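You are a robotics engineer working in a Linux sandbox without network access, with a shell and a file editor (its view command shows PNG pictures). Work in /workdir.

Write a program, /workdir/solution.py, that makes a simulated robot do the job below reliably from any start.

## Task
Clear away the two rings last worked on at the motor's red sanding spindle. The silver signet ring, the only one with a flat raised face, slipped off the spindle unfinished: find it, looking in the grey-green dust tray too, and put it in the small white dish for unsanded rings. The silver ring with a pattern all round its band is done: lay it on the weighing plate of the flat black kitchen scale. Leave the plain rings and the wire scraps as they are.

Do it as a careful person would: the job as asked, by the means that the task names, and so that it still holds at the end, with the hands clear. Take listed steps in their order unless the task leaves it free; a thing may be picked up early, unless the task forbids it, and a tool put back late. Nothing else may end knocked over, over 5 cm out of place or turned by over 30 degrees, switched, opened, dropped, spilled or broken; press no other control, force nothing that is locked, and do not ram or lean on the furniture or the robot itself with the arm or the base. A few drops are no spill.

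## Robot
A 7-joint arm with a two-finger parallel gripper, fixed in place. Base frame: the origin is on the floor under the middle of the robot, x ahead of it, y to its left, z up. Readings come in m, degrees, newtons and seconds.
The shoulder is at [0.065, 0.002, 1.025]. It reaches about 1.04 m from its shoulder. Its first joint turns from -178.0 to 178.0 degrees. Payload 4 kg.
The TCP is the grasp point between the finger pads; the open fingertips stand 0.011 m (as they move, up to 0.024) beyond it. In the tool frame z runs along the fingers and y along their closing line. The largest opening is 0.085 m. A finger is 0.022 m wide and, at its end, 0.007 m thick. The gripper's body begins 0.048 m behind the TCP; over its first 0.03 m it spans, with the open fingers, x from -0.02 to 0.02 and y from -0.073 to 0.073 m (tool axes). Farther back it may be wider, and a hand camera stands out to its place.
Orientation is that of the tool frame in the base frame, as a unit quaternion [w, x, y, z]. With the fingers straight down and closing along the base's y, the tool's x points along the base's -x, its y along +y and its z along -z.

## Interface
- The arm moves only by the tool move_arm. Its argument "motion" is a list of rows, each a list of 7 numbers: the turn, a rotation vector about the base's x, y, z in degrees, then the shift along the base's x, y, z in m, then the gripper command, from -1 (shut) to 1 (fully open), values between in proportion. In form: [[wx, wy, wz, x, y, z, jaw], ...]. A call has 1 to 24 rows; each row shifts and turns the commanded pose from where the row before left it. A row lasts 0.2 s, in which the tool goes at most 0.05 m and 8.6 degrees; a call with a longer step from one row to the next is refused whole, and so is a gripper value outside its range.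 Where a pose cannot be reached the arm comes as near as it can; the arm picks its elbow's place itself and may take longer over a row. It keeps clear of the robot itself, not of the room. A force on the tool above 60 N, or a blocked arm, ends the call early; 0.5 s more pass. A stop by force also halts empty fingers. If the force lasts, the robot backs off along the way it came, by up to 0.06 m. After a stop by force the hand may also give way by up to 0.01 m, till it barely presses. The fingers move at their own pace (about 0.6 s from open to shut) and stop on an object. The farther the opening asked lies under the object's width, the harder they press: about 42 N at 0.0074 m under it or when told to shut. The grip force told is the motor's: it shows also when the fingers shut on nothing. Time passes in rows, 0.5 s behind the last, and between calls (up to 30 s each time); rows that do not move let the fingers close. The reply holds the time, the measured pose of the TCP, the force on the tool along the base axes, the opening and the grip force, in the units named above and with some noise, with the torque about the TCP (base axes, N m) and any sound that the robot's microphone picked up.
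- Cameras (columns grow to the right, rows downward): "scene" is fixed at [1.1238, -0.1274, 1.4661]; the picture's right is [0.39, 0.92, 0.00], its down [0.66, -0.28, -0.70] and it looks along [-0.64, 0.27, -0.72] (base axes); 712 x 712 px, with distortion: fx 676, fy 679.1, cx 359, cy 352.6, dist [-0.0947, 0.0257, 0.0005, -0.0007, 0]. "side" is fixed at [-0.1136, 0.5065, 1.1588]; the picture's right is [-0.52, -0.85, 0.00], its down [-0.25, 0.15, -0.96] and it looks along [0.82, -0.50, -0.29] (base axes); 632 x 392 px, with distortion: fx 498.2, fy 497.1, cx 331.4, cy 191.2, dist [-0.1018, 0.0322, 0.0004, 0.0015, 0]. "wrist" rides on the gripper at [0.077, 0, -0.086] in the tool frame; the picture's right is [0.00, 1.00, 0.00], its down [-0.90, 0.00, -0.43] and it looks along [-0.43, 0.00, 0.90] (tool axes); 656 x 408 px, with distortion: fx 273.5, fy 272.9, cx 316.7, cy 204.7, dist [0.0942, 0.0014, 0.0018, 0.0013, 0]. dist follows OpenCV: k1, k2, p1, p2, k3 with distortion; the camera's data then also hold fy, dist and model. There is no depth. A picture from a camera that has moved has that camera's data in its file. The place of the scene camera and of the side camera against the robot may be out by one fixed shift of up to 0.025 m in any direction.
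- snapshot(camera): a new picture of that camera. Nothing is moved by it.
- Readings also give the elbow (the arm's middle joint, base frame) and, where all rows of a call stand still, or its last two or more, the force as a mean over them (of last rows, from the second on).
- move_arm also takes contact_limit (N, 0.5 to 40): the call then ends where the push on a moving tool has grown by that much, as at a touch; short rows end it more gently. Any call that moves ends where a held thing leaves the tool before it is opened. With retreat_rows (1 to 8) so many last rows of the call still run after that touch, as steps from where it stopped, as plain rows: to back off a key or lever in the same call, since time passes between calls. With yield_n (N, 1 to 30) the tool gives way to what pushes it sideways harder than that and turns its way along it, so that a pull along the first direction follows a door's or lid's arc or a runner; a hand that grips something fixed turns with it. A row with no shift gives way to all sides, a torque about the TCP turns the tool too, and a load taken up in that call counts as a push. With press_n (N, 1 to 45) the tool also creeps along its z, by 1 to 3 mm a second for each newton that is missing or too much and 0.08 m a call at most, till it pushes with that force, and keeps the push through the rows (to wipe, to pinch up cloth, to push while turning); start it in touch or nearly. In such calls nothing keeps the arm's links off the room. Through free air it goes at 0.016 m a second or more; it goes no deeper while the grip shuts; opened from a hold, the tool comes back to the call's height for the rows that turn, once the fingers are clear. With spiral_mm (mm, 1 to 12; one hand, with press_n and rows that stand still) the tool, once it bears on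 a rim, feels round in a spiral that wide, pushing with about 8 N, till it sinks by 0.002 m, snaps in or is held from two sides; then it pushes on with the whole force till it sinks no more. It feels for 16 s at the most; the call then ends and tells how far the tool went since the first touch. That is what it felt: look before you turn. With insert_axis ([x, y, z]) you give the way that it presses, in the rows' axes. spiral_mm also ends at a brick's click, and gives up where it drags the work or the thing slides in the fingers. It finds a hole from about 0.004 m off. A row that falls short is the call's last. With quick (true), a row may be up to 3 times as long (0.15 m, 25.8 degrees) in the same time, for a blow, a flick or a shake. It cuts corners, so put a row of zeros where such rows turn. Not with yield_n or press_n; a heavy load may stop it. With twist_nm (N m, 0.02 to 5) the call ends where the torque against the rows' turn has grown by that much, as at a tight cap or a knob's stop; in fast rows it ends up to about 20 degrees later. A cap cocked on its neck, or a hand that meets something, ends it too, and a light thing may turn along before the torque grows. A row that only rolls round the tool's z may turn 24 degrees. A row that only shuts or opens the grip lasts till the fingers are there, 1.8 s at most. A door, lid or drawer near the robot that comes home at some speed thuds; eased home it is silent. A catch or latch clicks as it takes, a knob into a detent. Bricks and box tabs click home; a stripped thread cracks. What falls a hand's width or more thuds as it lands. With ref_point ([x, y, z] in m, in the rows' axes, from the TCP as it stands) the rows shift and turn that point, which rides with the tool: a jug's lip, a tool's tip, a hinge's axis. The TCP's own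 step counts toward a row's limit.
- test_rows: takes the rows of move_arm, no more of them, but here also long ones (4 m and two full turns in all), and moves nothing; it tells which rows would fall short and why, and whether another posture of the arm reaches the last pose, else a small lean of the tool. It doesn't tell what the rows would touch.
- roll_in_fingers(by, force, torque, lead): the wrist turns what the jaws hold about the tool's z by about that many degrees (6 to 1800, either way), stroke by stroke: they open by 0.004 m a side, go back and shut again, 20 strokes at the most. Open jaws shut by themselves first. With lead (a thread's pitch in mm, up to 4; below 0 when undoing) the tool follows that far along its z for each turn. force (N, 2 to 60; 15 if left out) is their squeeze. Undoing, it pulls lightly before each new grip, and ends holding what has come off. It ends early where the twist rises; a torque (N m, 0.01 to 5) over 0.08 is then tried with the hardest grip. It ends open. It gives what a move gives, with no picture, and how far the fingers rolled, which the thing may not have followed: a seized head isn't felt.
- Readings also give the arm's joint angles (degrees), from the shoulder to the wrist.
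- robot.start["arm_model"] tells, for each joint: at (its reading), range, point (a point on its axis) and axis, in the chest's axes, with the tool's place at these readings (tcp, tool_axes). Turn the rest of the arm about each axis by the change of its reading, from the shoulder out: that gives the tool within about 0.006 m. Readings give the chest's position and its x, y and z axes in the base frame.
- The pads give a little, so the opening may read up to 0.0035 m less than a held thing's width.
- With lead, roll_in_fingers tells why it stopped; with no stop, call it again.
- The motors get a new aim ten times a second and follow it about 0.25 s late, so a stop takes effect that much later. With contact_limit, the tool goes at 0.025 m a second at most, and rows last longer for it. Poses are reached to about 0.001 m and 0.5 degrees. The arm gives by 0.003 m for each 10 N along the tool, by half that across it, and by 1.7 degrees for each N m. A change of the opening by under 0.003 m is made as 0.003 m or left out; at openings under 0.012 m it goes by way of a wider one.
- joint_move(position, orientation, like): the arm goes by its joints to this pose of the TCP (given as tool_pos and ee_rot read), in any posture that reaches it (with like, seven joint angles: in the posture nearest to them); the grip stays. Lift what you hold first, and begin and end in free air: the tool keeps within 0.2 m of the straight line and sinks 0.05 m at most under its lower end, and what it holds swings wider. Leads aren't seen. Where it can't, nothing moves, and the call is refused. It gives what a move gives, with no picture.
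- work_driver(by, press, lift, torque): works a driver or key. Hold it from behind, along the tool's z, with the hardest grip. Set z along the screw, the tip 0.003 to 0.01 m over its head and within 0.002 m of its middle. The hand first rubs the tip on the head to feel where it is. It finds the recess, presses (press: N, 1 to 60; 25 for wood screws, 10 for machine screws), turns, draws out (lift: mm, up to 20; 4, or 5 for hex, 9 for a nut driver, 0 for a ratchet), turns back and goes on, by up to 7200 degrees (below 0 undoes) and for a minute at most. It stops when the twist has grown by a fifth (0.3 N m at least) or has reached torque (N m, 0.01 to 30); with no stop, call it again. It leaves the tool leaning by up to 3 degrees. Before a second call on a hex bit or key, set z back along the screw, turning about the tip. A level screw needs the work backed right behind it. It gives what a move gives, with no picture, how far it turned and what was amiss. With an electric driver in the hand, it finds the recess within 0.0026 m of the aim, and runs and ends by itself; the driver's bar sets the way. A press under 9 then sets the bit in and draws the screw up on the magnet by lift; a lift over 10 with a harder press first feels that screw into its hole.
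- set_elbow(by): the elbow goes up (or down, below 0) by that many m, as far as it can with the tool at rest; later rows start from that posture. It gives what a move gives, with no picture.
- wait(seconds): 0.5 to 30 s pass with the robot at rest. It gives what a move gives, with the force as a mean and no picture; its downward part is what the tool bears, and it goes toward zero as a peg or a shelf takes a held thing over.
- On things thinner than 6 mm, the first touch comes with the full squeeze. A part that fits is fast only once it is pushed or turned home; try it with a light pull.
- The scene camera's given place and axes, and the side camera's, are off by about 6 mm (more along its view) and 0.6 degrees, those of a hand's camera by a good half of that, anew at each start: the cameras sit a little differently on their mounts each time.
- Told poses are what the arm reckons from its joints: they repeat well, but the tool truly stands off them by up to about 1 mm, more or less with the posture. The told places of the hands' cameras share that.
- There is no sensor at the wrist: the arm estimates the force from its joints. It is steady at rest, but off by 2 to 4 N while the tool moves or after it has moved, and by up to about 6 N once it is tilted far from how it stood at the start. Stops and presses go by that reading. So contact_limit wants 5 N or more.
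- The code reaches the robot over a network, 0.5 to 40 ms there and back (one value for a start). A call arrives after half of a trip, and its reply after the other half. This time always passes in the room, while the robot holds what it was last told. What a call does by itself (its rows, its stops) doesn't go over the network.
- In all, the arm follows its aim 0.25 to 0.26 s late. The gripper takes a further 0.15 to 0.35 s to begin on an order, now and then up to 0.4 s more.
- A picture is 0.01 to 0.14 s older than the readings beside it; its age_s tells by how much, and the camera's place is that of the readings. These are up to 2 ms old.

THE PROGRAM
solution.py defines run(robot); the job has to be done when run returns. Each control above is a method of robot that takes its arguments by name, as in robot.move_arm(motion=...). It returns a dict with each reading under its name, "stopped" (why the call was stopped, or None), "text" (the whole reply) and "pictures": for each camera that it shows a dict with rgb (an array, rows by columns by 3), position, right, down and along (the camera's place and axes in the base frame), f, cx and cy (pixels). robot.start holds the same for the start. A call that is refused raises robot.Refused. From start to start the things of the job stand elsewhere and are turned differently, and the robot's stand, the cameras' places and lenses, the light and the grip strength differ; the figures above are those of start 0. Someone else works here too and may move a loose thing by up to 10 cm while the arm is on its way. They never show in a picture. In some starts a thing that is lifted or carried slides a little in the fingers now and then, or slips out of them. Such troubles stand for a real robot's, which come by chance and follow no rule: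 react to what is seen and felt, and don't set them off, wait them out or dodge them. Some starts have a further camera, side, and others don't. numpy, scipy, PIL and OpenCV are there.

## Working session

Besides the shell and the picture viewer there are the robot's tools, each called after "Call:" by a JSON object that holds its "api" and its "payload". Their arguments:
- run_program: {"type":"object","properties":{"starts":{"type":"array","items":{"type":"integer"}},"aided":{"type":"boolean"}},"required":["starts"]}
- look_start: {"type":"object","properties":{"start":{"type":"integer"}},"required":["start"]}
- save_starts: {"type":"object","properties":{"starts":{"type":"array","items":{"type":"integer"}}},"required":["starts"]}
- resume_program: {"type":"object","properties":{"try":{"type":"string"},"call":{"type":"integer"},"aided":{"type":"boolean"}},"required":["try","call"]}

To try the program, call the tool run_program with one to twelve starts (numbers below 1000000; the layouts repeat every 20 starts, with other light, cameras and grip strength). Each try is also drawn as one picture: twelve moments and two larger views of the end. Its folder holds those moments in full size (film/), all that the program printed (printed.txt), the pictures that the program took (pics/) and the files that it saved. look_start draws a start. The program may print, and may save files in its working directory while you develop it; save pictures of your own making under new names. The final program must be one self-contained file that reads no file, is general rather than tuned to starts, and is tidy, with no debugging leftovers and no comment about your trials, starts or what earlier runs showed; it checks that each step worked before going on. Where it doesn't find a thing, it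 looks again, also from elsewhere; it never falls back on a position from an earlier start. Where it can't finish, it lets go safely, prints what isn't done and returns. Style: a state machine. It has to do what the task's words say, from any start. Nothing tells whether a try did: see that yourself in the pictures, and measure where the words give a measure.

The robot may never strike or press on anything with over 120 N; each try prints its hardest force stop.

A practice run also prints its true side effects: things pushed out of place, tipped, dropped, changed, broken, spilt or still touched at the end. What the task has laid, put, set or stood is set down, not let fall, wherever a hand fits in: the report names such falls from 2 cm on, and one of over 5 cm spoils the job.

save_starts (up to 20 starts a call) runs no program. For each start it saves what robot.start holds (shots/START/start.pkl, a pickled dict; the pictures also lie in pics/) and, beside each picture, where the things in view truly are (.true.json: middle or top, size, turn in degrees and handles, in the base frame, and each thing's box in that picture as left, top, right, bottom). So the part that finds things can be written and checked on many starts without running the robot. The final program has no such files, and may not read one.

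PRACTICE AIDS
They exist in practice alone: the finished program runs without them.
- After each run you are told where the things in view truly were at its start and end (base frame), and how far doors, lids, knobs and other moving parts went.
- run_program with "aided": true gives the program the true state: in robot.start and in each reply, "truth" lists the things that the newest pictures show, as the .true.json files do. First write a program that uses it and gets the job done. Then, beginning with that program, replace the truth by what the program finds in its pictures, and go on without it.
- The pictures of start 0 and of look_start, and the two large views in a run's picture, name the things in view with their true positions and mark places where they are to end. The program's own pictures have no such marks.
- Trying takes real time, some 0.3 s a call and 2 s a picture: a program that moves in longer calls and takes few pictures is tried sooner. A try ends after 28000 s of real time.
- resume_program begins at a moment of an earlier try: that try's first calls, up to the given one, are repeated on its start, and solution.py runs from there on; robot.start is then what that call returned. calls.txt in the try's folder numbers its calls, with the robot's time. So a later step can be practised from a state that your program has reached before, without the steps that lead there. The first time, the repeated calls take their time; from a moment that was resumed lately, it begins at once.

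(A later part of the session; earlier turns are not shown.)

Call:
{"api": "run_program", "payload": {"starts": [101003,106001,107008,108010,114013,119015], "aided": true}}

```text
start 101003: the program ran to its end; ended at 285 s after 152 calls; force stops 0; side effects: none; picture: runs/015_start101003/film.png
truly, at the start (base frame, m): large polished silver signet ring middle [0.539, 0.37, 0.77], turned -90.0 degrees; casting dish middle [0.754, 0.053, 0.769], turned -154.0 degrees; large patterned polished silver ring middle [0.439, 0.252, 0.767], turned 54.0 degrees; kitchen scale pan top [0.508, -0.111, 0.778], turned -94.0 degrees; sanding spindle middle [0.461, 0.418, 0.845], turned to 0.0 degrees (shut 0.0, open 360.0); small narrow plain cast silver ring middle [0.402, 0.342, 0.764], turned -90.0 degrees; wire scrap middle [0.45, 0.398, 0.765], turned -90.0 degrees; wire scrap middle [0.448, 0.435, 0.765], turned -90.0 degrees; wire scrap middle [0.505, 0.428, 0.765], turned -90.0 degrees; dust tray middle [0.529, 0.379, 0.783], turned -87.0 degrees; mid-size wide plain polished silver ring middle [0.455, 0.209, 0.772], turned -167.0 degrees; motor switch middle [0.349, 0.599, 0.768], turned to 0.0 degrees (shut 0.0, open 50.0); small narrow plain cast silver ring middle [0.503, 0.246, 0.765], turned -90.0 degrees; mid-size wide plain polished silver ring middle [0.456, 0.196, 0.766], turned 147.0 degrees; lower newspaper sheet middle [0.542, 0.34, 0.76], its own corners [[0.345, 0.491, 0.76], [0.37, 0.162, 0.76], [0.738, 0.189, 0.761], [0.714, 0.518, 0.761]], 100% lying open; lock bolt middle [0.277, 0.546, 0.721], slid to -0.0 (shut 0.0, open 0.014)
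truly, at the end (base frame, m): large polished silver signet ring middle [0.761, 0.041, 0.77], turned -87.0 degrees; casting dish middle [0.755, 0.053, 0.769], turned -153.0 degrees; large patterned polished silver ring middle [0.506, -0.112, 0.785], turned 50.0 degrees; kitchen scale pan top [0.508, -0.111, 0.778], turned -94.0 degrees; mid-size wide plain polished silver ring middle [0.456, 0.209, 0.772], turned -166.0 degrees; sanding spindle middle [0.461, 0.418, 0.845], turned to 0.0 degrees (shut 0.0, open 360.0); mid-size wide plain polished silver ring middle [0.457, 0.196, 0.766], turned 146.0 degrees; mid-size wide plain cast silver ring middle [0.483, 0.186, 0.765], turned -90.0 degrees; small narrow plain cast silver ring middle [0.504, 0.246, 0.765], turned -90.0 degrees; brown wire scrap middle [0.543, 0.259, 0.762], turned -90.0 degrees; upper newspaper sheet middle [0.54, 0.318, 0.761], its own corners [[0.344, 0.485, 0.761], [0.353, 0.141, 0.765], [0.737, 0.15, 0.764], [0.728, 0.495, 0.766]], 100% lying open; lower newspaper sheet middle [0.542, 0.34, 0.76], its own corners [[0.345, 0.49, 0.76], [0.37, 0.161, 0.76], [0.739, 0.19, 0.761], [0.714, 0.519, 0.761]], 100% lying open; small narrow plain cast silver ring middle [0.403, 0.342, 0.764], turned -90.0 degrees; red polishing mop middle [0.635, 0.243, 0.769], turned -88.0 degrees; dust tray middle [0.529, 0.379, 0.783], turned -87.0 degrees; paint brush middle [0.465, 0.055, 0.768], turned 6.0 degrees
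truly, parts that move: sanding spindle turns from 0 (shut) to 360 (open) degrees: 0 at the start, 0 to 0 on the way, 0 at the end; motor switch turns from 0 (shut) to 50 (open) degrees: 0 at the start, 0 to 0 on the way, 0 at the end; lock bolt slides from 0 (shut) to 14 (open) mm: -0 at the start, -0 to -0 on the way, -0 at the end; kitchen scale tare button slides from 0 (shut) to 2 (open) mm: -0 at the start, -0 to -0 on the way, -0 at the end; table drawer slides from 0 (shut) to 330 (open) mm: 92 at the start, 92 to 92 on the way, 92 at the end
carry: injected slip
done: the signet ring to the white dish
done: the patterned ring to the kitchen scale

start 106001: the program ran to its end; ended at 867 s after 481 calls; force stops 0; side effects: large polished silver signet ring was let fall 3 cm into its place; picture: runs/015_start106001/film.png
truly, at the start (base frame, m): large polished silver signet ring middle [0.489, 0.37, 0.77], turned -90.0 degrees; casting dish middle [0.715, 0.051, 0.769], turned -158.0 degrees; large patterned polished silver ring middle [0.38, 0.248, 0.767], turned -117.0 degrees; kitchen scale pan top [0.458, -0.111, 0.778], turned -94.0 degrees; kitchen scale middle [0.44, -0.11, 0.769], turned -94.0 degrees; dish for sanded rings middle [0.665, -0.115, 0.769], turned -95.0 degrees; paint brush middle [0.415, 0.055, 0.768], turned 6.0 degrees; large wide plain cast silver ring middle [0.68, 0.053, 0.769], turned -145.0 degrees; kitchen scale tare button middle [0.35, -0.159, 0.779], slid to -0.0 (shut 0.0, open 0.002); small narrow plain cast silver ring middle [0.739, 0.079, 0.768], turned 81.0 degrees; mid-size wide plain cast silver ring middle [0.432, 0.187, 0.765], turned -90.0 degrees; mid-size wide plain polished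 silver ring middle [0.406, 0.197, 0.766], turned 147.0 degrees; mid-size wide plain polished silver ring middle [0.405, 0.209, 0.772], turned -167.0 degrees; red polishing mop middle [0.585, 0.244, 0.769], turned -90.0 degrees; small narrow plain cast silver ring middle [0.453, 0.246, 0.765], turned -90.0 degrees; brown wire scrap middle [0.493, 0.259, 0.762], turned -90.0 degrees
truly, at the end (base frame, m): large polished silver signet ring middle [0.452, 0.394, 0.776], turned -162.0 degrees; casting dish middle [0.715, 0.051, 0.769], turned -158.0 degrees; large patterned polished silver ring middle [0.459, -0.112, 0.785], turned -163.0 degrees; kitchen scale pan top [0.458, -0.111, 0.778], turned -94.0 degrees; sanding spindle middle [0.411, 0.418, 0.845], turned to 0.0 degrees (shut 0.0, open 360.0); mid-size wide plain polished silver ring middle [0.405, 0.209, 0.772], turned -167.0 degrees; small narrow plain cast silver ring middle [0.453, 0.246, 0.765], turned -90.0 degrees; mid-size wide plain cast silver ring middle [0.432, 0.187, 0.765], turned -90.0 degrees; brown wire scrap middle [0.493, 0.259, 0.762], turned -90.0 degrees; mid-size wide plain polished silver ring middle [0.406, 0.197, 0.766], turned 147.0 degrees; red polishing mop middle [0.585, 0.244, 0.769], turned -90.0 degrees; upper newspaper sheet middle [0.49, 0.318, 0.761], its own corners [[0.293, 0.485, 0.761], [0.302, 0.141, 0.765], [0.687, 0.15, 0.764], [0.678, 0.495, 0.766]], 100% lying open; lower newspaper sheet middle [0.492, 0.34, 0.76], its own corners [[0.295, 0.491, 0.76], [0.32, 0.162, 0.76], [0.688, 0.189, 0.761], [0.664, 0.518, 0.761]], 100% lying open; dust tray middle [0.479, 0.38, 0.783], turned -88.0 degrees; brown wire scrap middle [0.395, 0.358, 0.765], turned -91.0 degrees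; paint brush middle [0.415, 0.055, 0.768], turned 6.0 degrees
truly, parts that move: kitchen scale tare button slides from 0 (shut) to 2 (open) mm: -0 at the start, -0 to -0 on the way, -0 at the end; sanding spindle turns from 0 (shut) to 360 (open) degrees: 0 at the start, 0 to 0 on the way, 0 at the end; table drawer slides from 0 (shut) to 330 (open) mm: 92 at the start, 92 to 92 on the way, 92 at the end; motor switch turns from 0 (shut) to 50 (open) degrees: 0 at the start, 0 to 0 on the way, 0 at the end; lock bolt slides from 0 (shut) to 14 (open) mm: -0 at the start, -0 to -0 on the way, -0 at the end; drawer key turns from 0 (shut) to 90 (open) degrees: -0 at the start, -0 to -0 on the way, -0 at the end; pliers handle turns from 0 (shut) to 35 (open) degrees: 0 at the start, 0 to 0 on the way, 0 at the end
grasp: the signet ring does not show where it was
grasp: stopped in row 4: the held thing left the tool; the commanded pose is now the measured one
search: the arm fell short
search: the arm fell short
search: the arm fell short
search: the signet ring was not found
NOT done: the signet ring to the white dish
done: the patterned ring to the kitchen scale

start 107008: the program ran to its end; ended at 313 s after 168 calls; force stops 0; side effects: none; picture: runs/015_start107008/film.png
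truly, at the start (base frame, m): large polished silver signet ring middle [0.539, 0.37, 0.77], turned -90.0 degrees; casting dish middle [0.675, 0.079, 0.769], turned 169.0 degrees; large patterned polished silver ring middle [0.47, 0.25, 0.767], turned -90.0 degrees; kitchen scale pan top [0.508, -0.111, 0.778], turned -94.0 degrees; mid-size wide plain polished silver ring middle [0.455, 0.209, 0.772], turned -167.0 degrees; mid-size wide plain polished silver ring middle [0.456, 0.197, 0.766], turned 147.0 degrees; mid-size wide plain cast silver ring middle [0.482, 0.187, 0.765], turned -90.0 degrees; small narrow plain cast silver ring middle [0.503, 0.246, 0.765], turned -90.0 degrees; sanding spindle middle [0.461, 0.418, 0.845], turned to 0.0 degrees (shut 0.0, open 360.0); brown wire scrap middle [0.543, 0.259, 0.762], turned -90.0 degrees; paint brush middle [0.465, 0.055, 0.768], turned 6.0 degrees; small narrow plain cast silver ring middle [0.402, 0.342, 0.764], turned -90.0 degrees; brown wire scrap middle [0.445, 0.357, 0.765], turned -90.0 degrees; upper newspaper sheet middle [0.54, 0.318, 0.761], its own corners [[0.343, 0.485, 0.761], [0.352, 0.141, 0.765], [0.737, 0.15, 0.764], [0.728, 0.495, 0.766]], 100% lying open; lower newspaper sheet middle [0.542, 0.34, 0.76], its own corners [[0.345, 0.491, 0.76], [0.37, 0.162, 0.76], [0.738, 0.189, 0.761], [0.714, 0.518, 0.761]], 100% lying open; dust tray middle [0.529, 0.379, 0.783], turned -87.0 degrees
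truly, at the end (base frame, m): large polished silver signet ring middle [0.677, 0.068, 0.77], turned 141.0 degrees; casting dish middle [0.675, 0.079, 0.769], turned 169.0 degrees; large patterned polished silver ring middle [0.505, -0.112, 0.785], turned -131.0 degrees; kitchen scale pan top [0.508, -0.111, 0.778], turned -94.0 degrees; sanding spindle middle [0.461, 0.418, 0.845], turned to 0.0 degrees (shut 0.0, open 360.0); mid-size wide plain polished silver ring middle [0.455, 0.209, 0.772], turned -167.0 degrees; mid-size wide plain polished silver ring middle [0.456, 0.197, 0.766], turned 147.0 degrees; mid-size wide plain cast silver ring middle [0.482, 0.187, 0.765], turned -90.0 degrees; small narrow plain cast silver ring middle [0.503, 0.246, 0.765], turned -90.0 degrees; brown wire scrap middle [0.543, 0.259, 0.762], turned -90.0 degrees; upper newspaper sheet middle [0.54, 0.318, 0.761], its own corners [[0.343, 0.485, 0.761], [0.352, 0.141, 0.765], [0.737, 0.15, 0.764], [0.728, 0.495, 0.766]], 100% lying open; brown wire scrap middle [0.445, 0.357, 0.765], turned -90.0 degrees; lower newspaper sheet middle [0.542, 0.34, 0.76], its own corners [[0.345, 0.491, 0.76], [0.37, 0.162, 0.76], [0.738, 0.189, 0.761], [0.714, 0.518, 0.761]], 100% lying open; small narrow plain cast silver ring middle [0.402, 0.342, 0.764], turned -90.0 degrees; red polishing mop middle [0.635, 0.244, 0.769], turned -90.0 degrees; dust tray middle [0.528, 0.379, 0.783], turned -87.0 degrees
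truly, parts that move: sanding spindle turns from 0 (shut) to 360 (open) degrees: 0 at the start, 0 to 0 on the way, 0 at the end; kitchen scale tare button slides from 0 (shut) to 2 (open) mm: -0 at the start, -0 to -0 on the way, -0 at the end
grasp: the patterned ring does not show where it was
done: the signet ring to the white dish
done: the patterned ring to the kitchen scale

start 108010: the program ran to its end; ended at 268 s after 140 calls; force stops 0; side effects: none; picture: runs/015_start108010/film.png
truly, at the start (base frame, m): large polished silver signet ring middle [0.589, 0.32, 0.77], turned -90.0 degrees; casting dish middle [0.829, 0.001, 0.769], turned 16.0 degrees; large patterned polished silver ring middle [0.488, 0.203, 0.767], turned 9.0 degrees; kitchen scale pan top [0.558, -0.161, 0.778], turned -94.0 degrees; mid-size wide plain polished silver ring middle [0.505, 0.159, 0.772], turned -167.0 degrees; mid-size wide plain polished silver ring middle [0.506, 0.147, 0.766], turned 147.0 degrees; sanding spindle middle [0.511, 0.368, 0.845], turned to 0.0 degrees (shut 0.0, open 360.0); mid-size wide plain cast silver ring middle [0.532, 0.137, 0.765], turned -90.0 degrees; small narrow plain cast silver ring middle [0.452, 0.292, 0.764], turned -90.0 degrees; small narrow plain cast silver ring middle [0.553, 0.196, 0.765], turned -90.0 degrees; paint brush middle [0.515, 0.005, 0.768], turned 6.0 degrees; wire scrap middle [0.5, 0.348, 0.765], turned -90.0 degrees; upper newspaper sheet middle [0.59, 0.268, 0.761], its own corners [[0.393, 0.435, 0.761], [0.402, 0.091, 0.765], [0.787, 0.1, 0.764], [0.778, 0.445, 0.766]], 100% lying open; lower newspaper sheet middle [0.592, 0.29, 0.76], its own corners [[0.395, 0.441, 0.76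], [0.42, 0.112, 0.76], [0.788, 0.139, 0.761], [0.764, 0.468, 0.761]], 100% lying open; dust tray middle [0.579, 0.329, 0.783], turned -87.0 degrees; wire scrap middle [0.498, 0.385, 0.765], turned -90.0 degrees
truly, at the end (base frame, m): large polished silver signet ring middle [0.807, 0.006, 0.77], turned -146.0 degrees; casting dish middle [0.829, 0.001, 0.769], turned 16.0 degrees; large patterned polished silver ring middle [0.557, -0.162, 0.785], turned -65.0 degrees; kitchen scale pan top [0.558, -0.161, 0.778], turned -94.0 degrees; sanding spindle middle [0.511, 0.368, 0.845], turned to 0.0 degrees (shut 0.0, open 360.0); mid-size wide plain polished silver ring middle [0.505, 0.159, 0.772], turned -167.0 degrees; mid-size wide plain polished silver ring middle [0.506, 0.147, 0.766], turned 147.0 degrees; small narrow plain cast silver ring middle [0.553, 0.196, 0.765], turned -90.0 degrees; small narrow plain cast silver ring middle [0.452, 0.292, 0.764], turned -90.0 degrees; mid-size wide plain cast silver ring middle [0.532, 0.137, 0.765], turned -90.0 degrees; brown wire scrap middle [0.593, 0.209, 0.762], turned -90.0 degrees; dust tray middle [0.578, 0.329, 0.783], turned -87.0 degrees; wire scrap middle [0.5, 0.348, 0.765], turned -90.0 degrees; upper newspaper sheet middle [0.59, 0.268, 0.761], its own corners [[0.393, 0.435, 0.761], [0.402, 0.091, 0.765], [0.787, 0.1, 0.764], [0.778, 0.445, 0.766]], 100% lying open; lower newspaper sheet middle [0.592, 0.29, 0.76], its own corners [[0.395, 0.441, 0.76], [0.42, 0.112, 0.76], [0.788, 0.139, 0.761], [0.764, 0.468, 0.761]], 100% lying open; wire scrap middle [0.498, 0.385, 0.765], turned -90.0 degrees
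truly, parts that move: sanding spindle turns from 0 (shut) to 360 (open) degrees: 0 at the start, 0 to 0 on the way, 0 at the end; kitchen scale tare button slides from 0 (shut) to 2 (open) mm: -0 at the start, -0 to -0 on the way, -0 at the end; lock bolt slides from 0 (shut) to 14 (open) mm: -0 at the start, -0 to -0 on the way, -0 at the end; drawer key turns from 0 (shut) to 90 (open) degrees: -0 at the start, -0 to -0 on the way, -0 at the end; table drawer slides from 0 (shut) to 330 (open) mm: 92 at the start, 92 to 92 on the way, 92 at the end
carry: the white dish does not show where it was
done: the signet ring to the white dish
done: the patterned ring to the kitchen scale

start 114013: the program ran to its end; ended at 253 s after 135 calls; force stops 0; side effects: none; picture: runs/015_start114013/film.png
truly, at the start (base frame, m): large polished silver signet ring middle [0.489, 0.37, 0.77], turned -90.0 degrees; casting dish middle [0.628, 0.08, 0.769], turned -6.0 degrees; large patterned polished silver ring middle [0.42, 0.25, 0.767], turned -90.0 degrees; kitchen scale pan top [0.458, -0.111, 0.778], turned -94.0 degrees; kitchen scale middle [0.44, -0.11, 0.769], turned -94.0 degrees; kitchen scale tare button middle [0.35, -0.159, 0.779], slid to -0.0 (shut 0.0, open 0.002); paint brush middle [0.415, 0.055, 0.768], turned 6.0 degrees; dish for sanded rings middle [0.665, -0.115, 0.769], turned -95.0 degrees; small narrow plain cast silver ring middle [0.593, 0.067, 0.768], turned -127.0 degrees; large wide plain cast silver ring middle [0.658, 0.062, 0.769], turned 7.0 degrees; mid-size wide plain cast silver ring middle [0.432, 0.187, 0.765], turned -90.0 degrees; mid-size wide plain polished silver ring middle [0.406, 0.197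, 0.766], turned 147.0 degrees
truly, at the end (base frame, m): large polished silver signet ring middle [0.594, 0.1, 0.77], turned 90.0 degrees; casting dish middle [0.628, 0.08, 0.769], turned -5.0 degrees; large patterned polished silver ring middle [0.456, -0.112, 0.785], turned -54.0 degrees; kitchen scale pan top [0.458, -0.111, 0.778], turned -94.0 degrees; sanding spindle middle [0.411, 0.418, 0.845], turned to 0.0 degrees (shut 0.0, open 360.0); mid-size wide plain polished silver ring middle [0.405, 0.209, 0.772], turned -167.0 degrees; small narrow plain cast silver ring middle [0.453, 0.246, 0.765], turned -90.0 degrees; mid-size wide plain cast silver ring middle [0.432, 0.187, 0.765], turned -90.0 degrees; brown wire scrap middle [0.493, 0.259, 0.762], turned -90.0 degrees; mid-size wide plain polished silver ring middle [0.406, 0.197, 0.766], turned 147.0 degrees; red polishing mop middle [0.585, 0.244, 0.769], turned -90.0 degrees; upper newspaper sheet middle [0.49, 0.318, 0.761], its own corners [[0.293, 0.485, 0.761], [0.302, 0.141, 0.765], [0.687, 0.15, 0.764], [0.678, 0.495, 0.766]], 100% lying open; lower newspaper sheet middle [0.492, 0.34, 0.76], its own corners [[0.295, 0.491, 0.76], [0.319, 0.162, 0.76], [0.688, 0.189, 0.761], [0.664, 0.519, 0.761]], 100% lying open; dust tray middle [0.478, 0.38, 0.783], turned -87.0 degrees; brown wire scrap middle [0.395, 0.357, 0.765], turned -90.0 degrees; paint brush middle [0.415, 0.055, 0.768], turned 6.0 degrees
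truly, parts that move: kitchen scale tare button slides from 0 (shut) to 2 (open) mm: -0 at the start, -0 to -0 on the way, -0 at the end; sanding spindle turns from 0 (shut) to 360 (open) degrees: 0 at the start, 0 to 0 on the way, 0 at the end
carry: injected slip
done: the signet ring to the white dish
done: the patterned ring to the kitchen scale

start 119015: the program ran to its end; ended at 644 s after 359 calls; force stops 0; side effects: none; picture: runs/015_start119015/film.png
truly, at the start (base frame, m): large polished silver signet ring middle [0.489, 0.42, 0.77], turned -90.0 degrees; casting dish middle [0.687, 0.097, 0.769], turned -160.0 degrees; large patterned polished silver ring middle [0.385, 0.303, 0.767], turned -30.0 degrees; kitchen scale pan top [0.458, -0.061, 0.778], turned -94.0 degrees; paint brush middle [0.415, 0.105, 0.768], turned 6.0 degrees; mid-size wide plain cast silver ring middle [0.432, 0.237, 0.765], turned -90.0 degrees; mid-size wide plain polished silver ring middle [0.405, 0.259, 0.772], turned -167.0 degrees; mid-size wide plain polished silver ring middle [0.406, 0.247, 0.766], turned 147.0 degrees; kitchen scale middle [0.44, -0.06, 0.769], turned -94.0 degrees; small narrow plain cast silver ring middle [0.453, 0.296, 0.765], turned -90.0 degrees; large wide plain cast silver ring middle [0.652, 0.1, 0.769], turned -147.0 degrees; kitchen scale tare button middle [0.35, -0.109, 0.779], slid to -0.0 (shut 0.0, open 0.002); red polishing mop middle [0.585, 0.294, 0.769], turned -90.0 degrees; small narrow plain cast silver ring middle [0.712, 0.124, 0.768], turned 79.0 degrees; upper newspaper sheet middle [0.49, 0.368, 0.761], its own corners [[0.294, 0.535, 0.761], [0.302, 0.191, 0.765], [0.687, 0.2, 0.764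], [0.678, 0.545, 0.766]], 100% lying open; dish for sanded rings middle [0.665, -0.065, 0.769], turned -95.0 degrees
truly, at the end (base frame, m): large polished silver signet ring middle [0.489, 0.42, 0.77], turned -90.0 degrees; casting dish middle [0.687, 0.097, 0.769], turned -160.0 degrees; large patterned polished silver ring middle [0.385, 0.303, 0.767], turned -30.0 degrees; kitchen scale pan top [0.458, -0.061, 0.778], turned -94.0 degrees; mid-size wide plain cast silver ring middle [0.432, 0.237, 0.765], turned -90.0 degrees; mid-size wide plain polished silver ring middle [0.405, 0.259, 0.772], turned -167.0 degrees; mid-size wide plain polished silver ring middle [0.406, 0.247, 0.766], turned 147.0 degrees; small narrow plain cast silver ring middle [0.453, 0.296, 0.765], turned -90.0 degrees; red polishing mop middle [0.585, 0.294, 0.769], turned -90.0 degrees; paint brush middle [0.415, 0.105, 0.768], turned 6.0 degrees; sanding spindle middle [0.411, 0.468, 0.845], turned to 0.0 degrees (shut 0.0, open 360.0); upper newspaper sheet middle [0.49, 0.368, 0.761], its own corners [[0.294, 0.535, 0.761], [0.302, 0.191, 0.765], [0.687, 0.2, 0.764], [0.678, 0.545, 0.766]], 100% lying open; lower newspaper sheet middle [0.492, 0.39, 0.76], its own corners [[0.295, 0.541, 0.76], [0.32, 0.212, 0.76], [0.688, 0.239, 0.761], [0.664, 0.568, 0.761]], 100% lying open; dust tray middle [0.479, 0.429, 0.783], turned -87.0 degrees; large wide plain cast silver ring middle [0.652, 0.1, 0.769], turned -147.0 degrees; brown wire scrap middle [0.395, 0.407, 0.765], turned -90.0 degrees
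truly, parts that move: kitchen scale tare button slides from 0 (shut) to 2 (open) mm: -0 at the start, -0 to -0 on the way, -0 at the end; sanding spindle turns from 0 (shut) to 360 (open) degrees: 0 at the start, 0 to 0 on the way, 0 at the end; table drawer slides from 0 (shut) to 330 (open) mm: 92 at the start, 92 to 92 on the way, 92 at the end
grasp: the arm fell short
grasp: the arm fell short
grasp: the arm fell short
grasp: the arm fell short
grasp: the arm fell short
grasp: the arm fell short
grasp: the arm fell short
grasp: the arm fell short
grasp: the arm fell short
grasp: the arm fell short
grasp: the fingers met something on the way down
grasp: the fingers met something on the way down
grasp: the fingers met something on the way down
grasp: the fingers met something on the way down
grasp: the fingers met something on the way down
grasp: the fingers met something on the way down
grasp: the fingers met something on the way down
grasp: the fingers met something on the way down
grasp: the fingers met something on the way down
grasp: the fingers met something on the way down
NOT done: the signet ring to the white dish
NOT done: the patterned ring to the kitchen scale
```

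```bash
cd /workdir && ls && wc -l src/* && cat build.sh inj.sh && ls runs | tail -8
```

```text
__pycache__
ba_ref.json
ba_ref.py
base.py
brief.py
build.sh
cam.py
crops.py
dev.py
dump.py
dv.py
ed.py
exp1.py
exp2.py
exp3.py
exp4.py
inj.sh
mont.py
ph.pkl
pics
ring1.py
rings.pkl
runs
shots
solution.py
src
start0
summ.py
t_box.py
t_cal.py
t_crop.py
t_ev.py
t_hov.py
t_mos.py
t_ph.py
t_plan.py
t_ring.py
t_ring2.py
t_ring3.py
t_sp.py
v
vA.py
vA.py.pkl
vB.py
vB.py.pkl
vC.py
vC.py.pkl
  165 src/a_head.py
  137 src/b_cam.py
  237 src/c_things.py
  182 src/d_rings.py
   74 src/e_arm.py
  173 src/f_plan.py
  379 src/g_job.py
   65 src/gather.py
   37 src/z_dev.py
   44 src/z_inject.py
 1493 total
#!/bin/bash
cd /workdir/src; cat [a-g]_*.py > ../solution.py; [ "$1" = dev ] && cat z_dev.py >> ../solution.py; [ -n "$2" ] && cat $2 >> ../solution.py; cd ..; python3 -c "import solution" && wc -l solution.py
./build.sh dev; cat src/z_inject.py >> solution.py; python3 -m py_compile solution.py
014_start104005
014_start105006
015_start101003
015_start106001
015_start107008
015_start108010
015_start114013
015_start119015
```

```bash
cd /workdir && cat src/a_head.py src/b_cam.py src/c_things.py
```

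```text
"""Puts the signet ring in the white dish, then lays the patterned ring on the kitchen scale.

Everything is found with the hand's camera. Lengths are in metres and angles in degrees.
"""
import itertools
from dataclasses import dataclass, field, replace
from enum import Enum, auto
from functools import cached_property
from typing import Callable

import cv2
import numpy as np
from scipy import ndimage, optimize
from scipy.spatial.transform import Rotation

UP = np.array([0.0, 0.0, 1.0])
FINGERS_DOWN = np.diag([1.0, -1.0, -1.0])
FULLY_OPEN = 0.085


# ---------------------------------------------------------------- geometry

def norm(vectors):
    return np.linalg.norm(vectors, axis=-1)


def unit(vector):
    return vector / norm(vector)


def turn(rotation_vector):
    return Rotation.from_rotvec(rotation_vector, degrees=True).as_matrix()


def heading(angle):
    return np.array([np.cos(np.radians(angle)), np.sin(np.radians(angle)), 0.0])


def bearing(vector):
    return np.degrees(np.arctan2(vector[1], vector[0]))


def wrap(angle):
    return (angle + 180) % 360 - 180


def tilt_of(axis):
    return np.degrees(np.arccos(min(1.0, abs(axis[2]))))


def apart(first, second):
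    """The distance between two points as seen from above."""
    return norm((first - second)[..., :2])


def spokes(axis, count):
    """Unit vectors spread evenly round an axis."""
    first = unit(np.cross(axis, np.eye(3)[np.argmin(np.abs(axis))]))
    angles = np.linspace(0, 2 * np.pi, count, endpoint=False)[:, None]
    return np.cos(angles) * first + np.sin(angles) * np.cross(axis, first)


def balls(centres, radius):
    centres = np.reshape(centres, (-1, 3))
    return np.c_[centres, np.broadcast_to(radius, len(centres))]


def level_grid(centre, half, step, height):
    """Points of a level square; the first index runs along x, the second along y."""
    offsets = np.arange(-round(half / step), round(half / step) + 1) * step
    x, y = np.meshgrid(centre[0] + offsets, centre[1] + offsets, indexing="ij")
    return np.dstack([x, y, np.full_like(x, height)])


def polish(score, size, step):
    """Climbs from the zero vector to the nearest top of a score; gives the vector and its score."""
    simplex = np.vstack([np.zeros(size), step * np.eye(size)])
    found = optimize.minimize(lambda x: -score(x), simplex[0], method="Nelder-Mead",
                              options={"initial_simplex": simplex, "xatol": step / 12, "fatol": 1e-3})
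    return found.x, -found.fun


@dataclass(frozen=True, eq=False)
class Pose:
    """A pose of the TCP: yaw is the side on which the camera stands, lean a level rotation vector."""
    at: np.ndarray
    yaw: float
    lean: np.ndarray = field(default_factory=lambda: np.zeros(3))

    @classmethod
    def pitched(cls, at, yaw, pitch):
        """A pitch above 0 points the fingers toward the camera's side."""
        return cls(np.array(at, float), yaw, pitch * heading(yaw - 90))

    @cached_property
    def axes(self):
        return turn(self.lean) @ turn(self.yaw * UP) @ FINGERS_DOWN

    def shifted(self, by):
        return replace(self, at=self.at + by)

    def backed(self, by):
        return self.shifted(-by * self.axes[:, 2])

    def toward(self, other, share):
        return Pose(self.at + share * (other.at - self.at), self.yaw + share * (other.yaw - self.yaw),
                    self.lean + share * (other.lean - self.lean))

    def steps_to(self, other, shift, angle):
        swing = np.hypot(other.yaw - self.yaw, norm(other.lean - self.lean))
        count = int(max(1, np.ceil(norm(other.at - self.at) / shift), np.ceil(swing / angle)))
        return [self.toward(other, (i + 1) / count) for i in range(count)]


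# ---------------------------------------------------------------- the hand's shape

def fingertip(opening):
    """How far the fingertips stand beyond the TCP."""
    return np.interp(opening, [0.023, 0.042, 0.059, FULLY_OPEN], [0.0243, 0.0226, 0.0195, 0.011])


def finger_blocks(opening):
    """One finger as blocks in the tool frame: x from, x to, y from, y to, foremost z."""
    tip, gap = fingertip(opening), opening / 2
    return np.array([[-0.011, 0.011, gap, gap + 0.0075, tip],
                     [-0.0075, 0.0075, gap, gap + 0.0145, tip - 0.006],
                     [-0.014, 0.014, gap, gap + 0.024, tip - 0.04],
                     [-0.014, 0.014, gap, gap + 0.034, tip - 0.046],
                     [-0.02, 0.02, 0, min(gap + 0.043, 0.075), tip - 0.06]])


BODY_BLOCKS = np.array([[-0.02, 0.02, 0, 0.073, -0.055],
                        [-0.056, 0.04, 0, 0.04, -0.086],
                        [0.03, 0.103, 0, 0.018, -0.083],
                        [-0.056, 0.082, 0, 0.055, -0.138]])


def hand_blocks(opening, holding):
    held = [[-0.016, 0.016, 0, opening / 2, fingertip(opening) + 0.005]] * holding
    return np.array([*finger_blocks(opening), *BODY_BLOCKS, *held])


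def clearance(pose, opening, obstacles, holding=False):
    """The gap between some balls and the hand, with all the room that it sweeps when drawn straight back."""
    x0, x1, y0, y1, front = hand_blocks(opening, holding).T
    x, y, z = ((obstacles[:, :3] - pose.at) @ pose.axes).T[:, :, None]
    gaps = np.maximum(x0 - x, x - x1), np.maximum(y0 - np.abs(y), np.abs(y) - y1), z - front
    distances = np.sqrt(sum(np.maximum(gap, 0) ** 2 for gap in gaps)).min(axis=1)
    return np.min(distances - obstacles[:, 3], initial=1.0)


def underside(pose, opening, holding=False):
    """The height of the hand's lowest corner."""
    x0, x1, _, y1, front = hand_blocks(opening, holding).T
    x_up, y_up, z_up = pose.axes[2]
    return pose.at[2] + np.min(np.minimum(x0 * x_up, x1 * x_up) - y1 * abs(y_up) + front * z_up)


def sight_gap(start, end, obstacles):
    """The gap between some balls and a line of sight."""
    line, offsets = end - start, obstacles[:, :3] - start
    nearest = np.clip(offsets @ line / (line @ line), 0, 1)[:, None] * line
    return np.min(norm(offsets - nearest) - obstacles[:, 3], initial=1.0)


# ---------------------------------------------------------------- the hand's camera

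class View:
    """One picture of the hand's camera and where it was taken."""

    def __init__(self, picture, tcp, tool_axes, opening, mount):
        self.rgb = np.ascontiguousarray(picture["rgb"], dtype=np.uint8)
        self.grey = cv2.cvtColor(self.rgb, cv2.COLOR_RGB2GRAY)
        self.log_grey = np.log(self.grey.astype(np.float32) + 12)
        self.smooth = cv2.GaussianBlur(self.log_grey, (0, 0), 0.7)
        self.focal = np.array([picture["f"], picture.get("fy", picture["f"])])
        self.middle = np.array([picture["cx"], picture["cy"]])
        self.distortion = np.array(picture.get("dist", np.zeros(5)), float)
        self.tcp, self.tool_axes, self.opening = np.array(tcp), tool_axes, opening
        self.told_place = self.tcp + tool_axes @ mount
        self.told_axes = np.column_stack([picture["right"], picture["down"], picture["along"]])
        self.place = self.axes = self.unhidden = None

    def correct(self, error):
        """Applies the mount's error (a shift and a turn, in the camera's axes) and masks the fingers."""
        self.place = self.told_place + self.told_axes @ error[:3]
        self.axes = self.told_axes @ Rotation.from_rotvec(error[3:6]).as_matrix()
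        self.unhidden = np.zeros(self.grey.shape, np.float32)
        self.unhidden[5:-3, 3:-3] = 1
        for x0, x1, y0, y1, z in finger_blocks(self.opening) + 0.003 * np.array([-1, 1, -1, 1, 1]):
            for side in (-1, 1):
                corners = np.array(list(itertools.product((x0, x1), (side * y0, side * y1), (z, -0.065))))
                pixels = self.project(self.tcp + corners @ self.tool_axes.T)
                cv2.fillConvexPoly(self.unhidden, cv2.convexHull(pixels.astype(np.int32)), 0)

    def project(self, points):
        x, y, depth = np.moveaxis((points - self.place) @ self.axes, -1, 0)
        x, y = (np.clip(value / np.maximum(depth, 1e-3), -3, 3) for value in (x, y))
        k1, k2, p1, p2, k3 = self.distortion
        r2 = x * x + y * y
        radial = np.maximum(1 + r2 * (k1 + r2 * (k2 + r2 * k3)), 0.6)
        bent = np.stack([x * radial + 2 * p1 * x * y + p2 * (r2 + 2 * x * x),
                         y * radial + 2 * p2 * x * y + p1 * (r2 + 2 * y * y)], axis=-1)
        return (bent * self.focal + self.middle).astype(np.float32)

    def pixels_per_metre(self, point):
        return self.focal[0] / max(0.08, (point - self.place) @ self.axes[:, 2])

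    def rays(self, pixels):
        """Directions through some pixels, in the camera's axes."""
        bent = ((pixels - self.middle) / self.focal).reshape(-1, 1, 2)
        return np.c_[cv2.undistortPoints(bent, np.eye(3), self.distortion)[:, 0], np.ones(len(bent))]

    def sample(self, image, points):
        """The image's values at some points of the room, and which of the points are in sight."""
        shape = points.shape[:-1]
        pixels = self.project(points).reshape(-1, shape[-1], 2)
        values = cv2.remap(image, pixels, None, cv2.INTER_LINEAR)
        seen = cv2.remap(self.unhidden, pixels, None, cv2.INTER_NEAREST)
        return values.reshape(shape + image.shape[2:]), seen.reshape(shape)

    def landmarks(self, level):
        """Rays and descriptors of the marks on a level plane."""
        height = self.place[2] - level
        grid = level_grid(self.place - self.axes[:, 2] * height / self.axes[2, 2], height, height / 300, level)
        image, seen = self.sample(self.grey, grid)
        marks, descriptors = cv2.SIFT_create(700, contrastThreshold=0.02).detectAndCompute(image, seen.astype(np.uint8))
        if len(marks) < 2:
            return np.zeros((0, 3)), None
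        points = grid[0, 0] + np.array([(mark.pt[1], mark.pt[0], 0) for mark in marks]) * height / 300
        return self.rays(self.project(points)), descriptors


def merged(views, images, points, least):
    """The mean of what the views show at some points; fewer than the least number of views count for less."""
    samples = [view.sample(image, points) for view, image in zip(views, images)]
    count = sum(seen for _, seen in samples)
    return sum(values * seen for values, seen in samples) / np.sqrt(np.maximum(count, 1) * np.maximum(count, least))


def merged_layers(views, images, grid, rises, least):
    """The same for a stack of level grids, in whole per cent."""
    return np.array([np.round(100 * merged(views, images, grid + rise * UP, least)).astype(np.int16) for rise in rises])


def on_level(places, directions, level):
    return places + directions * ((level - places[:, 2]) / directions[:, 2])[:, None]


class Camera:
    """Takes pictures, and learns from them how the camera truly sits on the hand."""

    def __init__(self, arm):
        self.arm = arm
        first = arm.robot.start["pictures"]["wrist"]
        self.mount = arm.tool_axes.T @ (np.array(first["position"]) - arm.reading["tool_pos"])
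        self.error = np.zeros(6)
        self.views = []

    def shoot(self):
        picture = self.arm.robot.snapshot(camera="wrist")["pictures"]["wrist"]
        view = View(picture, self.arm.reading["tool_pos"], self.arm.tool_axes, self.arm.width, self.mount)
        view.correct(self.error)
        return view

    def calibrate(self, views, level):
        """Fits the mount and the bench's level so that the marks in these and earlier views agree; gives the level."""
        self.views += views
        marks = [view.landmarks(level) for view in self.views]
        indices, rays = [], []
        for i, j in itertools.combinations([k for k, mark in enumerate(marks) if len(mark[0])], 2):
            for best, second in cv2.BFMatcher().knnMatch(marks[i][1], marks[j][1], k=2):
                if best.distance < 0.7 * second.distance:
                    indices.append((i, j))
                    rays.append((marks[i][0][best.queryIdx], marks[j][0][best.trainIdx]))
        if len(rays) < 60:
            raise Trouble("the pictures have too little in common")
        rays = np.array(rays)
        places = np.array([view.told_place for view in self.views])[indices]
        axes = np.array([view.told_axes for view in self.views])[indices]

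        def misfit(fit, chosen=slice(None)):
            turned = rays[chosen] @ Rotation.from_rotvec(fit[3:6]).as_matrix().T
            directions = np.einsum("nkij,nkj->nki", axes[chosen], turned)
            origins = places[chosen] + axes[chosen] @ fit[:3]
            first, second = (on_level(origins[:, k], directions[:, k], fit[6]) for k in (0, 1))
            return 1000 * (first - second)[:, :2]

        level = max(level + np.arange(-0.2, 0.2, 0.005), key=lambda z: np.sum(norm(misfit(np.r_[self.error, z])) < 12))
        fit = np.r_[self.error, level]
        for gate, softness in ((25, 3.0), (5, 0.5)):
            chosen = norm(misfit(fit)) < gate
            if chosen.sum() < 40:
                raise Trouble("the pictures show no bench")
            fit = optimize.least_squares(lambda x: misfit(x, chosen).ravel(), fit, loss="cauchy",
                                         f_scale=softness, x_scale=0.001).x
        self.error = fit[:6]
        for view in self.views:
            view.correct(self.error)
        return fit[6]


# ---------------------------------------------------------------- dish, scale, tray and spindle

def ramp(value, zero, one):
    return np.clip((value - zero) / (one - zero), 0, 1)


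def white_of(views):
    """The colour that white things take in these pictures."""
    pixels = np.vstack([view.rgb[view.unhidden > 0][::7] for view in views]).astype(np.float32)
    low, high = np.percentile(pixels.sum(axis=1), [75, 95])
    return pixels[(pixels.sum(axis=1) >= low) & (pixels.sum(axis=1) <= high)].mean(axis=0)


def tones(view, white):
    """Lightness, and red and blue against green, of each pixel."""
    colour = (cv2.GaussianBlur(view.rgb.astype(np.float32), (0, 0), 1.0) + 2) / white
    return colour.mean(axis=-1), np.log(colour[..., 0] / colour[..., 1]), np.log(colour[..., 2] / colour[..., 1])


def whiteness(light, red, blue):
    return ramp(light, 0.5, 0.8) * ramp(np.hypot(red, blue), 0.3, 0.15)


def blackness(light, red, blue):
    return ramp(light, 0.6, 0.35) * ramp(np.abs(red - blue), 0.3, 0.12)


def greenness(light, red, blue):
    return ramp(light, 0.15, 0.3) * ramp(-red - blue, 0.02, 0.09) * ramp(-red, -0.03, 0.02)


def blueness(light, red, blue):
    return ramp(blue - red, 0.2, 0.5)


def redness(light, red, blue):
    return ramp(red + blue, 0.1, 0.25) * ramp(red, 0.1, 0.25) * ramp(light, 0.15, 0.25)


@dataclass(frozen=True)
class Kind:
    """A thing with a rounded oblong outline, and a floor that lies the wall's breadth inside of it."""
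    name: str
    length: float
    width: float
    top: float
    floor: float
    wall: float
    colour: Callable
    coloured_insets: tuple
    bed: tuple = (0.0, 0.0, 0.0)  # where a ring's middle may lie: shift along, half length, half width


WHITE_DISH = Kind("white dish", 0.125, 0.100, 0.018, 0.003, 0.008, whiteness, (0.004, 0.012, 0.025), (0, 0.05, 0.038))
BLUE_DISH = Kind("blue dish", 0.125, 0.100, 0.018, 0.003, 0.008, blueness, (0.004, 0.012, 0.025))
SCALE = Kind("kitchen scale", 0.22, 0.17, 0.0172, 0.0172, 0.0, blackness, (0.006, 0.04, 0.06), (0.018, 0.055, 0.052))
TRAY = Kind("dust tray", 0.207, 0.163, 0.044, 0.003, 0.018, greenness, (0.004, 0.009))
KINDS = (WHITE_DISH, BLUE_DISH, SCALE, TRAY)


@dataclass
class Box:
    """Where a thing of some kind stands; its middle lies at the bench's level."""
    kind: Kind
    middle: np.ndarray
    yaw: float
    score: float = 0.0

    def to_base(self, points):
        return self.middle + np.asarray(points) @ turn(self.yaw * UP).T

    def to_own(self, point):
        return (point - self.middle) @ turn(self.yaw * UP)

    @property
    def bed_middle(self):
        return self.to_base([self.kind.bed[0], 0, self.kind.floor])

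    def covers(self, point):
        return np.all(np.abs(self.to_own(point)[:2]) < (self.kind.length / 2, self.kind.width / 2))

    def beds(self, point):
        return np.all(np.abs(self.to_own(point)[:2] - (self.kind.bed[0], 0)) < self.kind.bed[1:])

    def outline(self, inset, height=0.0):
        """Points along the outline drawn in by the inset, and the direction of its normal at each."""
        rounding = max(0.015 - inset, 0.002)
        half = np.array([self.kind.length, self.kind.width, 0]) / 2 - (inset + rounding)
        corners = half * np.array([[1, 1, 0], [-1, 1, 0], [-1, -1, 0], [1, -1, 0]])
        centres, angles = [], []
        for k in range(4):
            side = np.linspace(corners[k - 1], corners[k], int(norm(corners[k] - corners[k - 1]) / 0.004) + 2)
            centres += [*side, *[corners[k]] * 3]
            angles += [90 * k + angle for angle in [0] * len(side) + [22, 45, 68]]
        angles = np.radians(angles)
        normals = np.c_[np.cos(angles), np.sin(angles), np.zeros(len(angles))]
        return self.to_base(centres + rounding * normals + height * UP), angles + np.radians(self.yaw)

    def stencils(self):
        """For the two edge maps and the colour map: the points that count, and their weights."""
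        rim, normals = self.outline(0.001)
        inside = np.vstack([self.outline(inset)[0] for inset in self.kind.coloured_insets])
        return [(rim, np.cos(2 * normals)), (rim, np.sin(2 * normals)), (inside, np.ones(len(inside)))]

    def obstacles(self):
        depth = self.kind.top - self.kind.floor
        walls = [self.outline(0.002 + share * self.kind.wall, self.kind.top - 0.002 - share * depth)[0]
                 for share in np.linspace(0, 1, 1 + round(depth / 0.007))]
        return balls(np.vstack(walls), 0.003)


MAP_STEP = 0.002


def level_maps(views, white, kind, grid):
    """Two maps of edge direction (as a doubled angle), one of the kind's colour, and one of what was seen."""
    sums = np.zeros((4, *grid.shape[:2]), np.float32)
    for view in views:
        blur = max(0.5, 0.0008 * view.focal[0] / (view.place[2] - grid[0, 0, 2]))
        image, seen = view.sample(cv2.GaussianBlur(view.log_grey, (0, 0), blur), grid)
        slope = (cv2.Sobel(image, -1, 0, 1) + 1j * cv2.Sobel(image, -1, 1, 0)) / 8
        edge = slope ** 2 / (np.abs(slope) ** 2 + 0.03 ** 2)
        colour = view.sample(kind.colour(*tones(view, white)).astype(np.float32), grid)[0]
        sums += cv2.erode(seen, np.ones((3, 3))) * np.array([edge.real, edge.imag, colour, np.ones_like(colour)])
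    return sums / np.maximum(sums[3], 1)


def fit_box(views, white, guess, least_seen=0.7):
    """Moves a box to where its outline and colour fit best; the score is for the part that is in sight."""
    grid = level_grid(guess.middle, 0.7 * guess.kind.length, MAP_STEP, guess.middle[2] + guess.kind.top)
    maps = level_maps(views, white, guess.kind, grid)

    def nudged(by):
        return replace(guess, middle=guess.middle + 0.001 * np.array([by[0], by[1], 0]), yaw=guess.yaw + by[2])

    def score(by):
        means = []
        for image, (points, weights) in zip(maps, nudged(by).stencils()):
            values, seen = (ndimage.map_coordinates(layer, (points - grid[0, 0])[:, :2].T / MAP_STEP, order=1)
                            for layer in (image, maps[3]))
            means.append(np.mean(weights * values) / max(seen.mean(), least_seen))
        return (means[0] + means[1]) * means[2]

    by, top = polish(score, 3, 1.5)
    return replace(nudged(by), score=top)


def find_box(views, white, kind, centre, half):
    """The best fit of a kind within a square of the bench; its yaw points away from the scale's display."""
    grid = level_grid(centre, half + kind.length / 2, MAP_STEP, centre[2] + kind.top)
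    maps = level_maps(views, white, kind, grid)
    size = int(0.7 * kind.length / MAP_STEP)
    best = Box(kind, centre, 0.0)
    for yaw in range(0, 180, 4):
        responses = []
        for image, (points, weights) in zip(maps, Box(kind, np.zeros(3), yaw).stencils()):
            kernel = np.zeros((2 * size + 1, 2 * size + 1), np.float32)
            np.add.at(kernel, tuple(np.round(points[:, :2].T / MAP_STEP).astype(int) + size), weights / len(weights))
            responses.append(cv2.filter2D(image, -1, kernel, borderType=cv2.BORDER_CONSTANT))
        scores = (responses[0] + responses[1]) * responses[2]
        if scores.max() > best.score:
            best = Box(kind, grid.reshape(-1, 3)[scores.argmax()] - kind.top * UP, yaw, scores.max())
    box = fit_box(views, white, best)
    if kind is SCALE:
        greens = [greenness(*tones(view, white)).astype(np.float32) for view in views]
        near, far = (merged(views, greens, box.to_base(level_grid((end, 0), 0.014, MAP_STEP, kind.top)), 1).mean()
                     for end in (-0.088, 0.088))
        box.yaw += 180 * (far > near)
    return box


@dataclass
class Spindle:
    """The sanding spindle: its tip, and its level axis from there toward the motor."""
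    tip: np.ndarray
    axis: np.ndarray
    score: float = 0.0

    def obstacles(self):
        """The spindle, the motor's drum, and the boxes on the drum's top and sides."""
        runs = np.arange(0, 0.17, 0.005)
        parts = [balls(self.tip + runs[:, None] * self.axis, 0.006 + 0.085 * runs)]
        side = np.cross(self.axis, UP)
        for run in np.arange(0.195, 0.5, 0.033):
            middle = self.tip + run * self.axis
            parts.append(balls(middle + 0.05 * spokes(self.axis, 8), 0.037))
            if run > 0.22:
                parts.append(balls(middle + np.array([0.1 * UP, 0.075 * side, -0.075 * side]), 0.04))
        return np.vstack(parts)


def fit_spindle(views, white, guess):
    """Fits the cone's flanks and tip to where the red ends in each view."""
    reds = [ramp(tones(view, white)[1], 0.04, 0.28).astype(np.float32) for view in views]
    runs = np.linspace(0.003, 0.12, 24)[:, None]
    radii = 0.002 + 0.095 * runs

    def nudged(by):
        axis = heading(bearing(guess.axis) + by[3])
        return Spindle(guess.tip + 0.08 * (guess.axis - axis) + 0.001 * by[:3], axis)

    def score(by):
        spindle = nudged(by)
        core = spindle.tip + runs * spindle.axis
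        end = spindle.tip + 0.1 * runs * spindle.axis
        total = count = 0
        for view, red in zip(views, reds):
            across = unit(np.cross(spindle.axis, core[12] - view.place))
            inner = [core + 0.6 * radii * across, core - 0.6 * radii * across, end]
            outer = [core + (radii + 0.003) * across, core - (radii + 0.003) * across, 2 * spindle.tip - end]
            values, seen = view.sample(red, np.array([inner, outer]))
            total += np.mean((values[0] - values[1]) * seen.min(axis=0))
            count += seen.min(axis=0).mean()
        return total / max(count, 2.5)

    for step in (8.0, 3.0):
        by, top = polish(score, 4, step)
        guess = replace(nudged(by), score=top)
    return guess


def find_spindle(views, white, centre, half):
    """The best cone among the red things that hang over a square of the bench."""
    reds = [redness(*tones(view, white)).astype(np.float32) for view in views]
    grid = level_grid(centre, half, 0.004, centre[2] + 0.04)
    red = merged_layers(views, reds, grid, 0.004 * np.arange(25), 3) > 70
    labels, _ = ndimage.label(ndimage.binary_dilation(red))
    sizes = np.bincount(labels[red], minlength=1)
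    fits = [Spindle(centre, heading(0))]
    for label in [k for k in np.argsort(-sizes)[:3] if sizes[k] >= 30]:
        points = grid[0, 0] + 0.004 * np.argwhere(red & (labels == label))[:, [1, 2, 0]]
        middle = points.mean(axis=0)
        axis = heading(bearing(np.linalg.svd((points - middle)[:, :2], full_matrices=False)[2][0]))
        fits += [fit_spindle(views, white, Spindle(middle - 0.095 * way, way)) for way in (axis, -axis)]
    return max(fits, key=lambda fit: fit.score)
```

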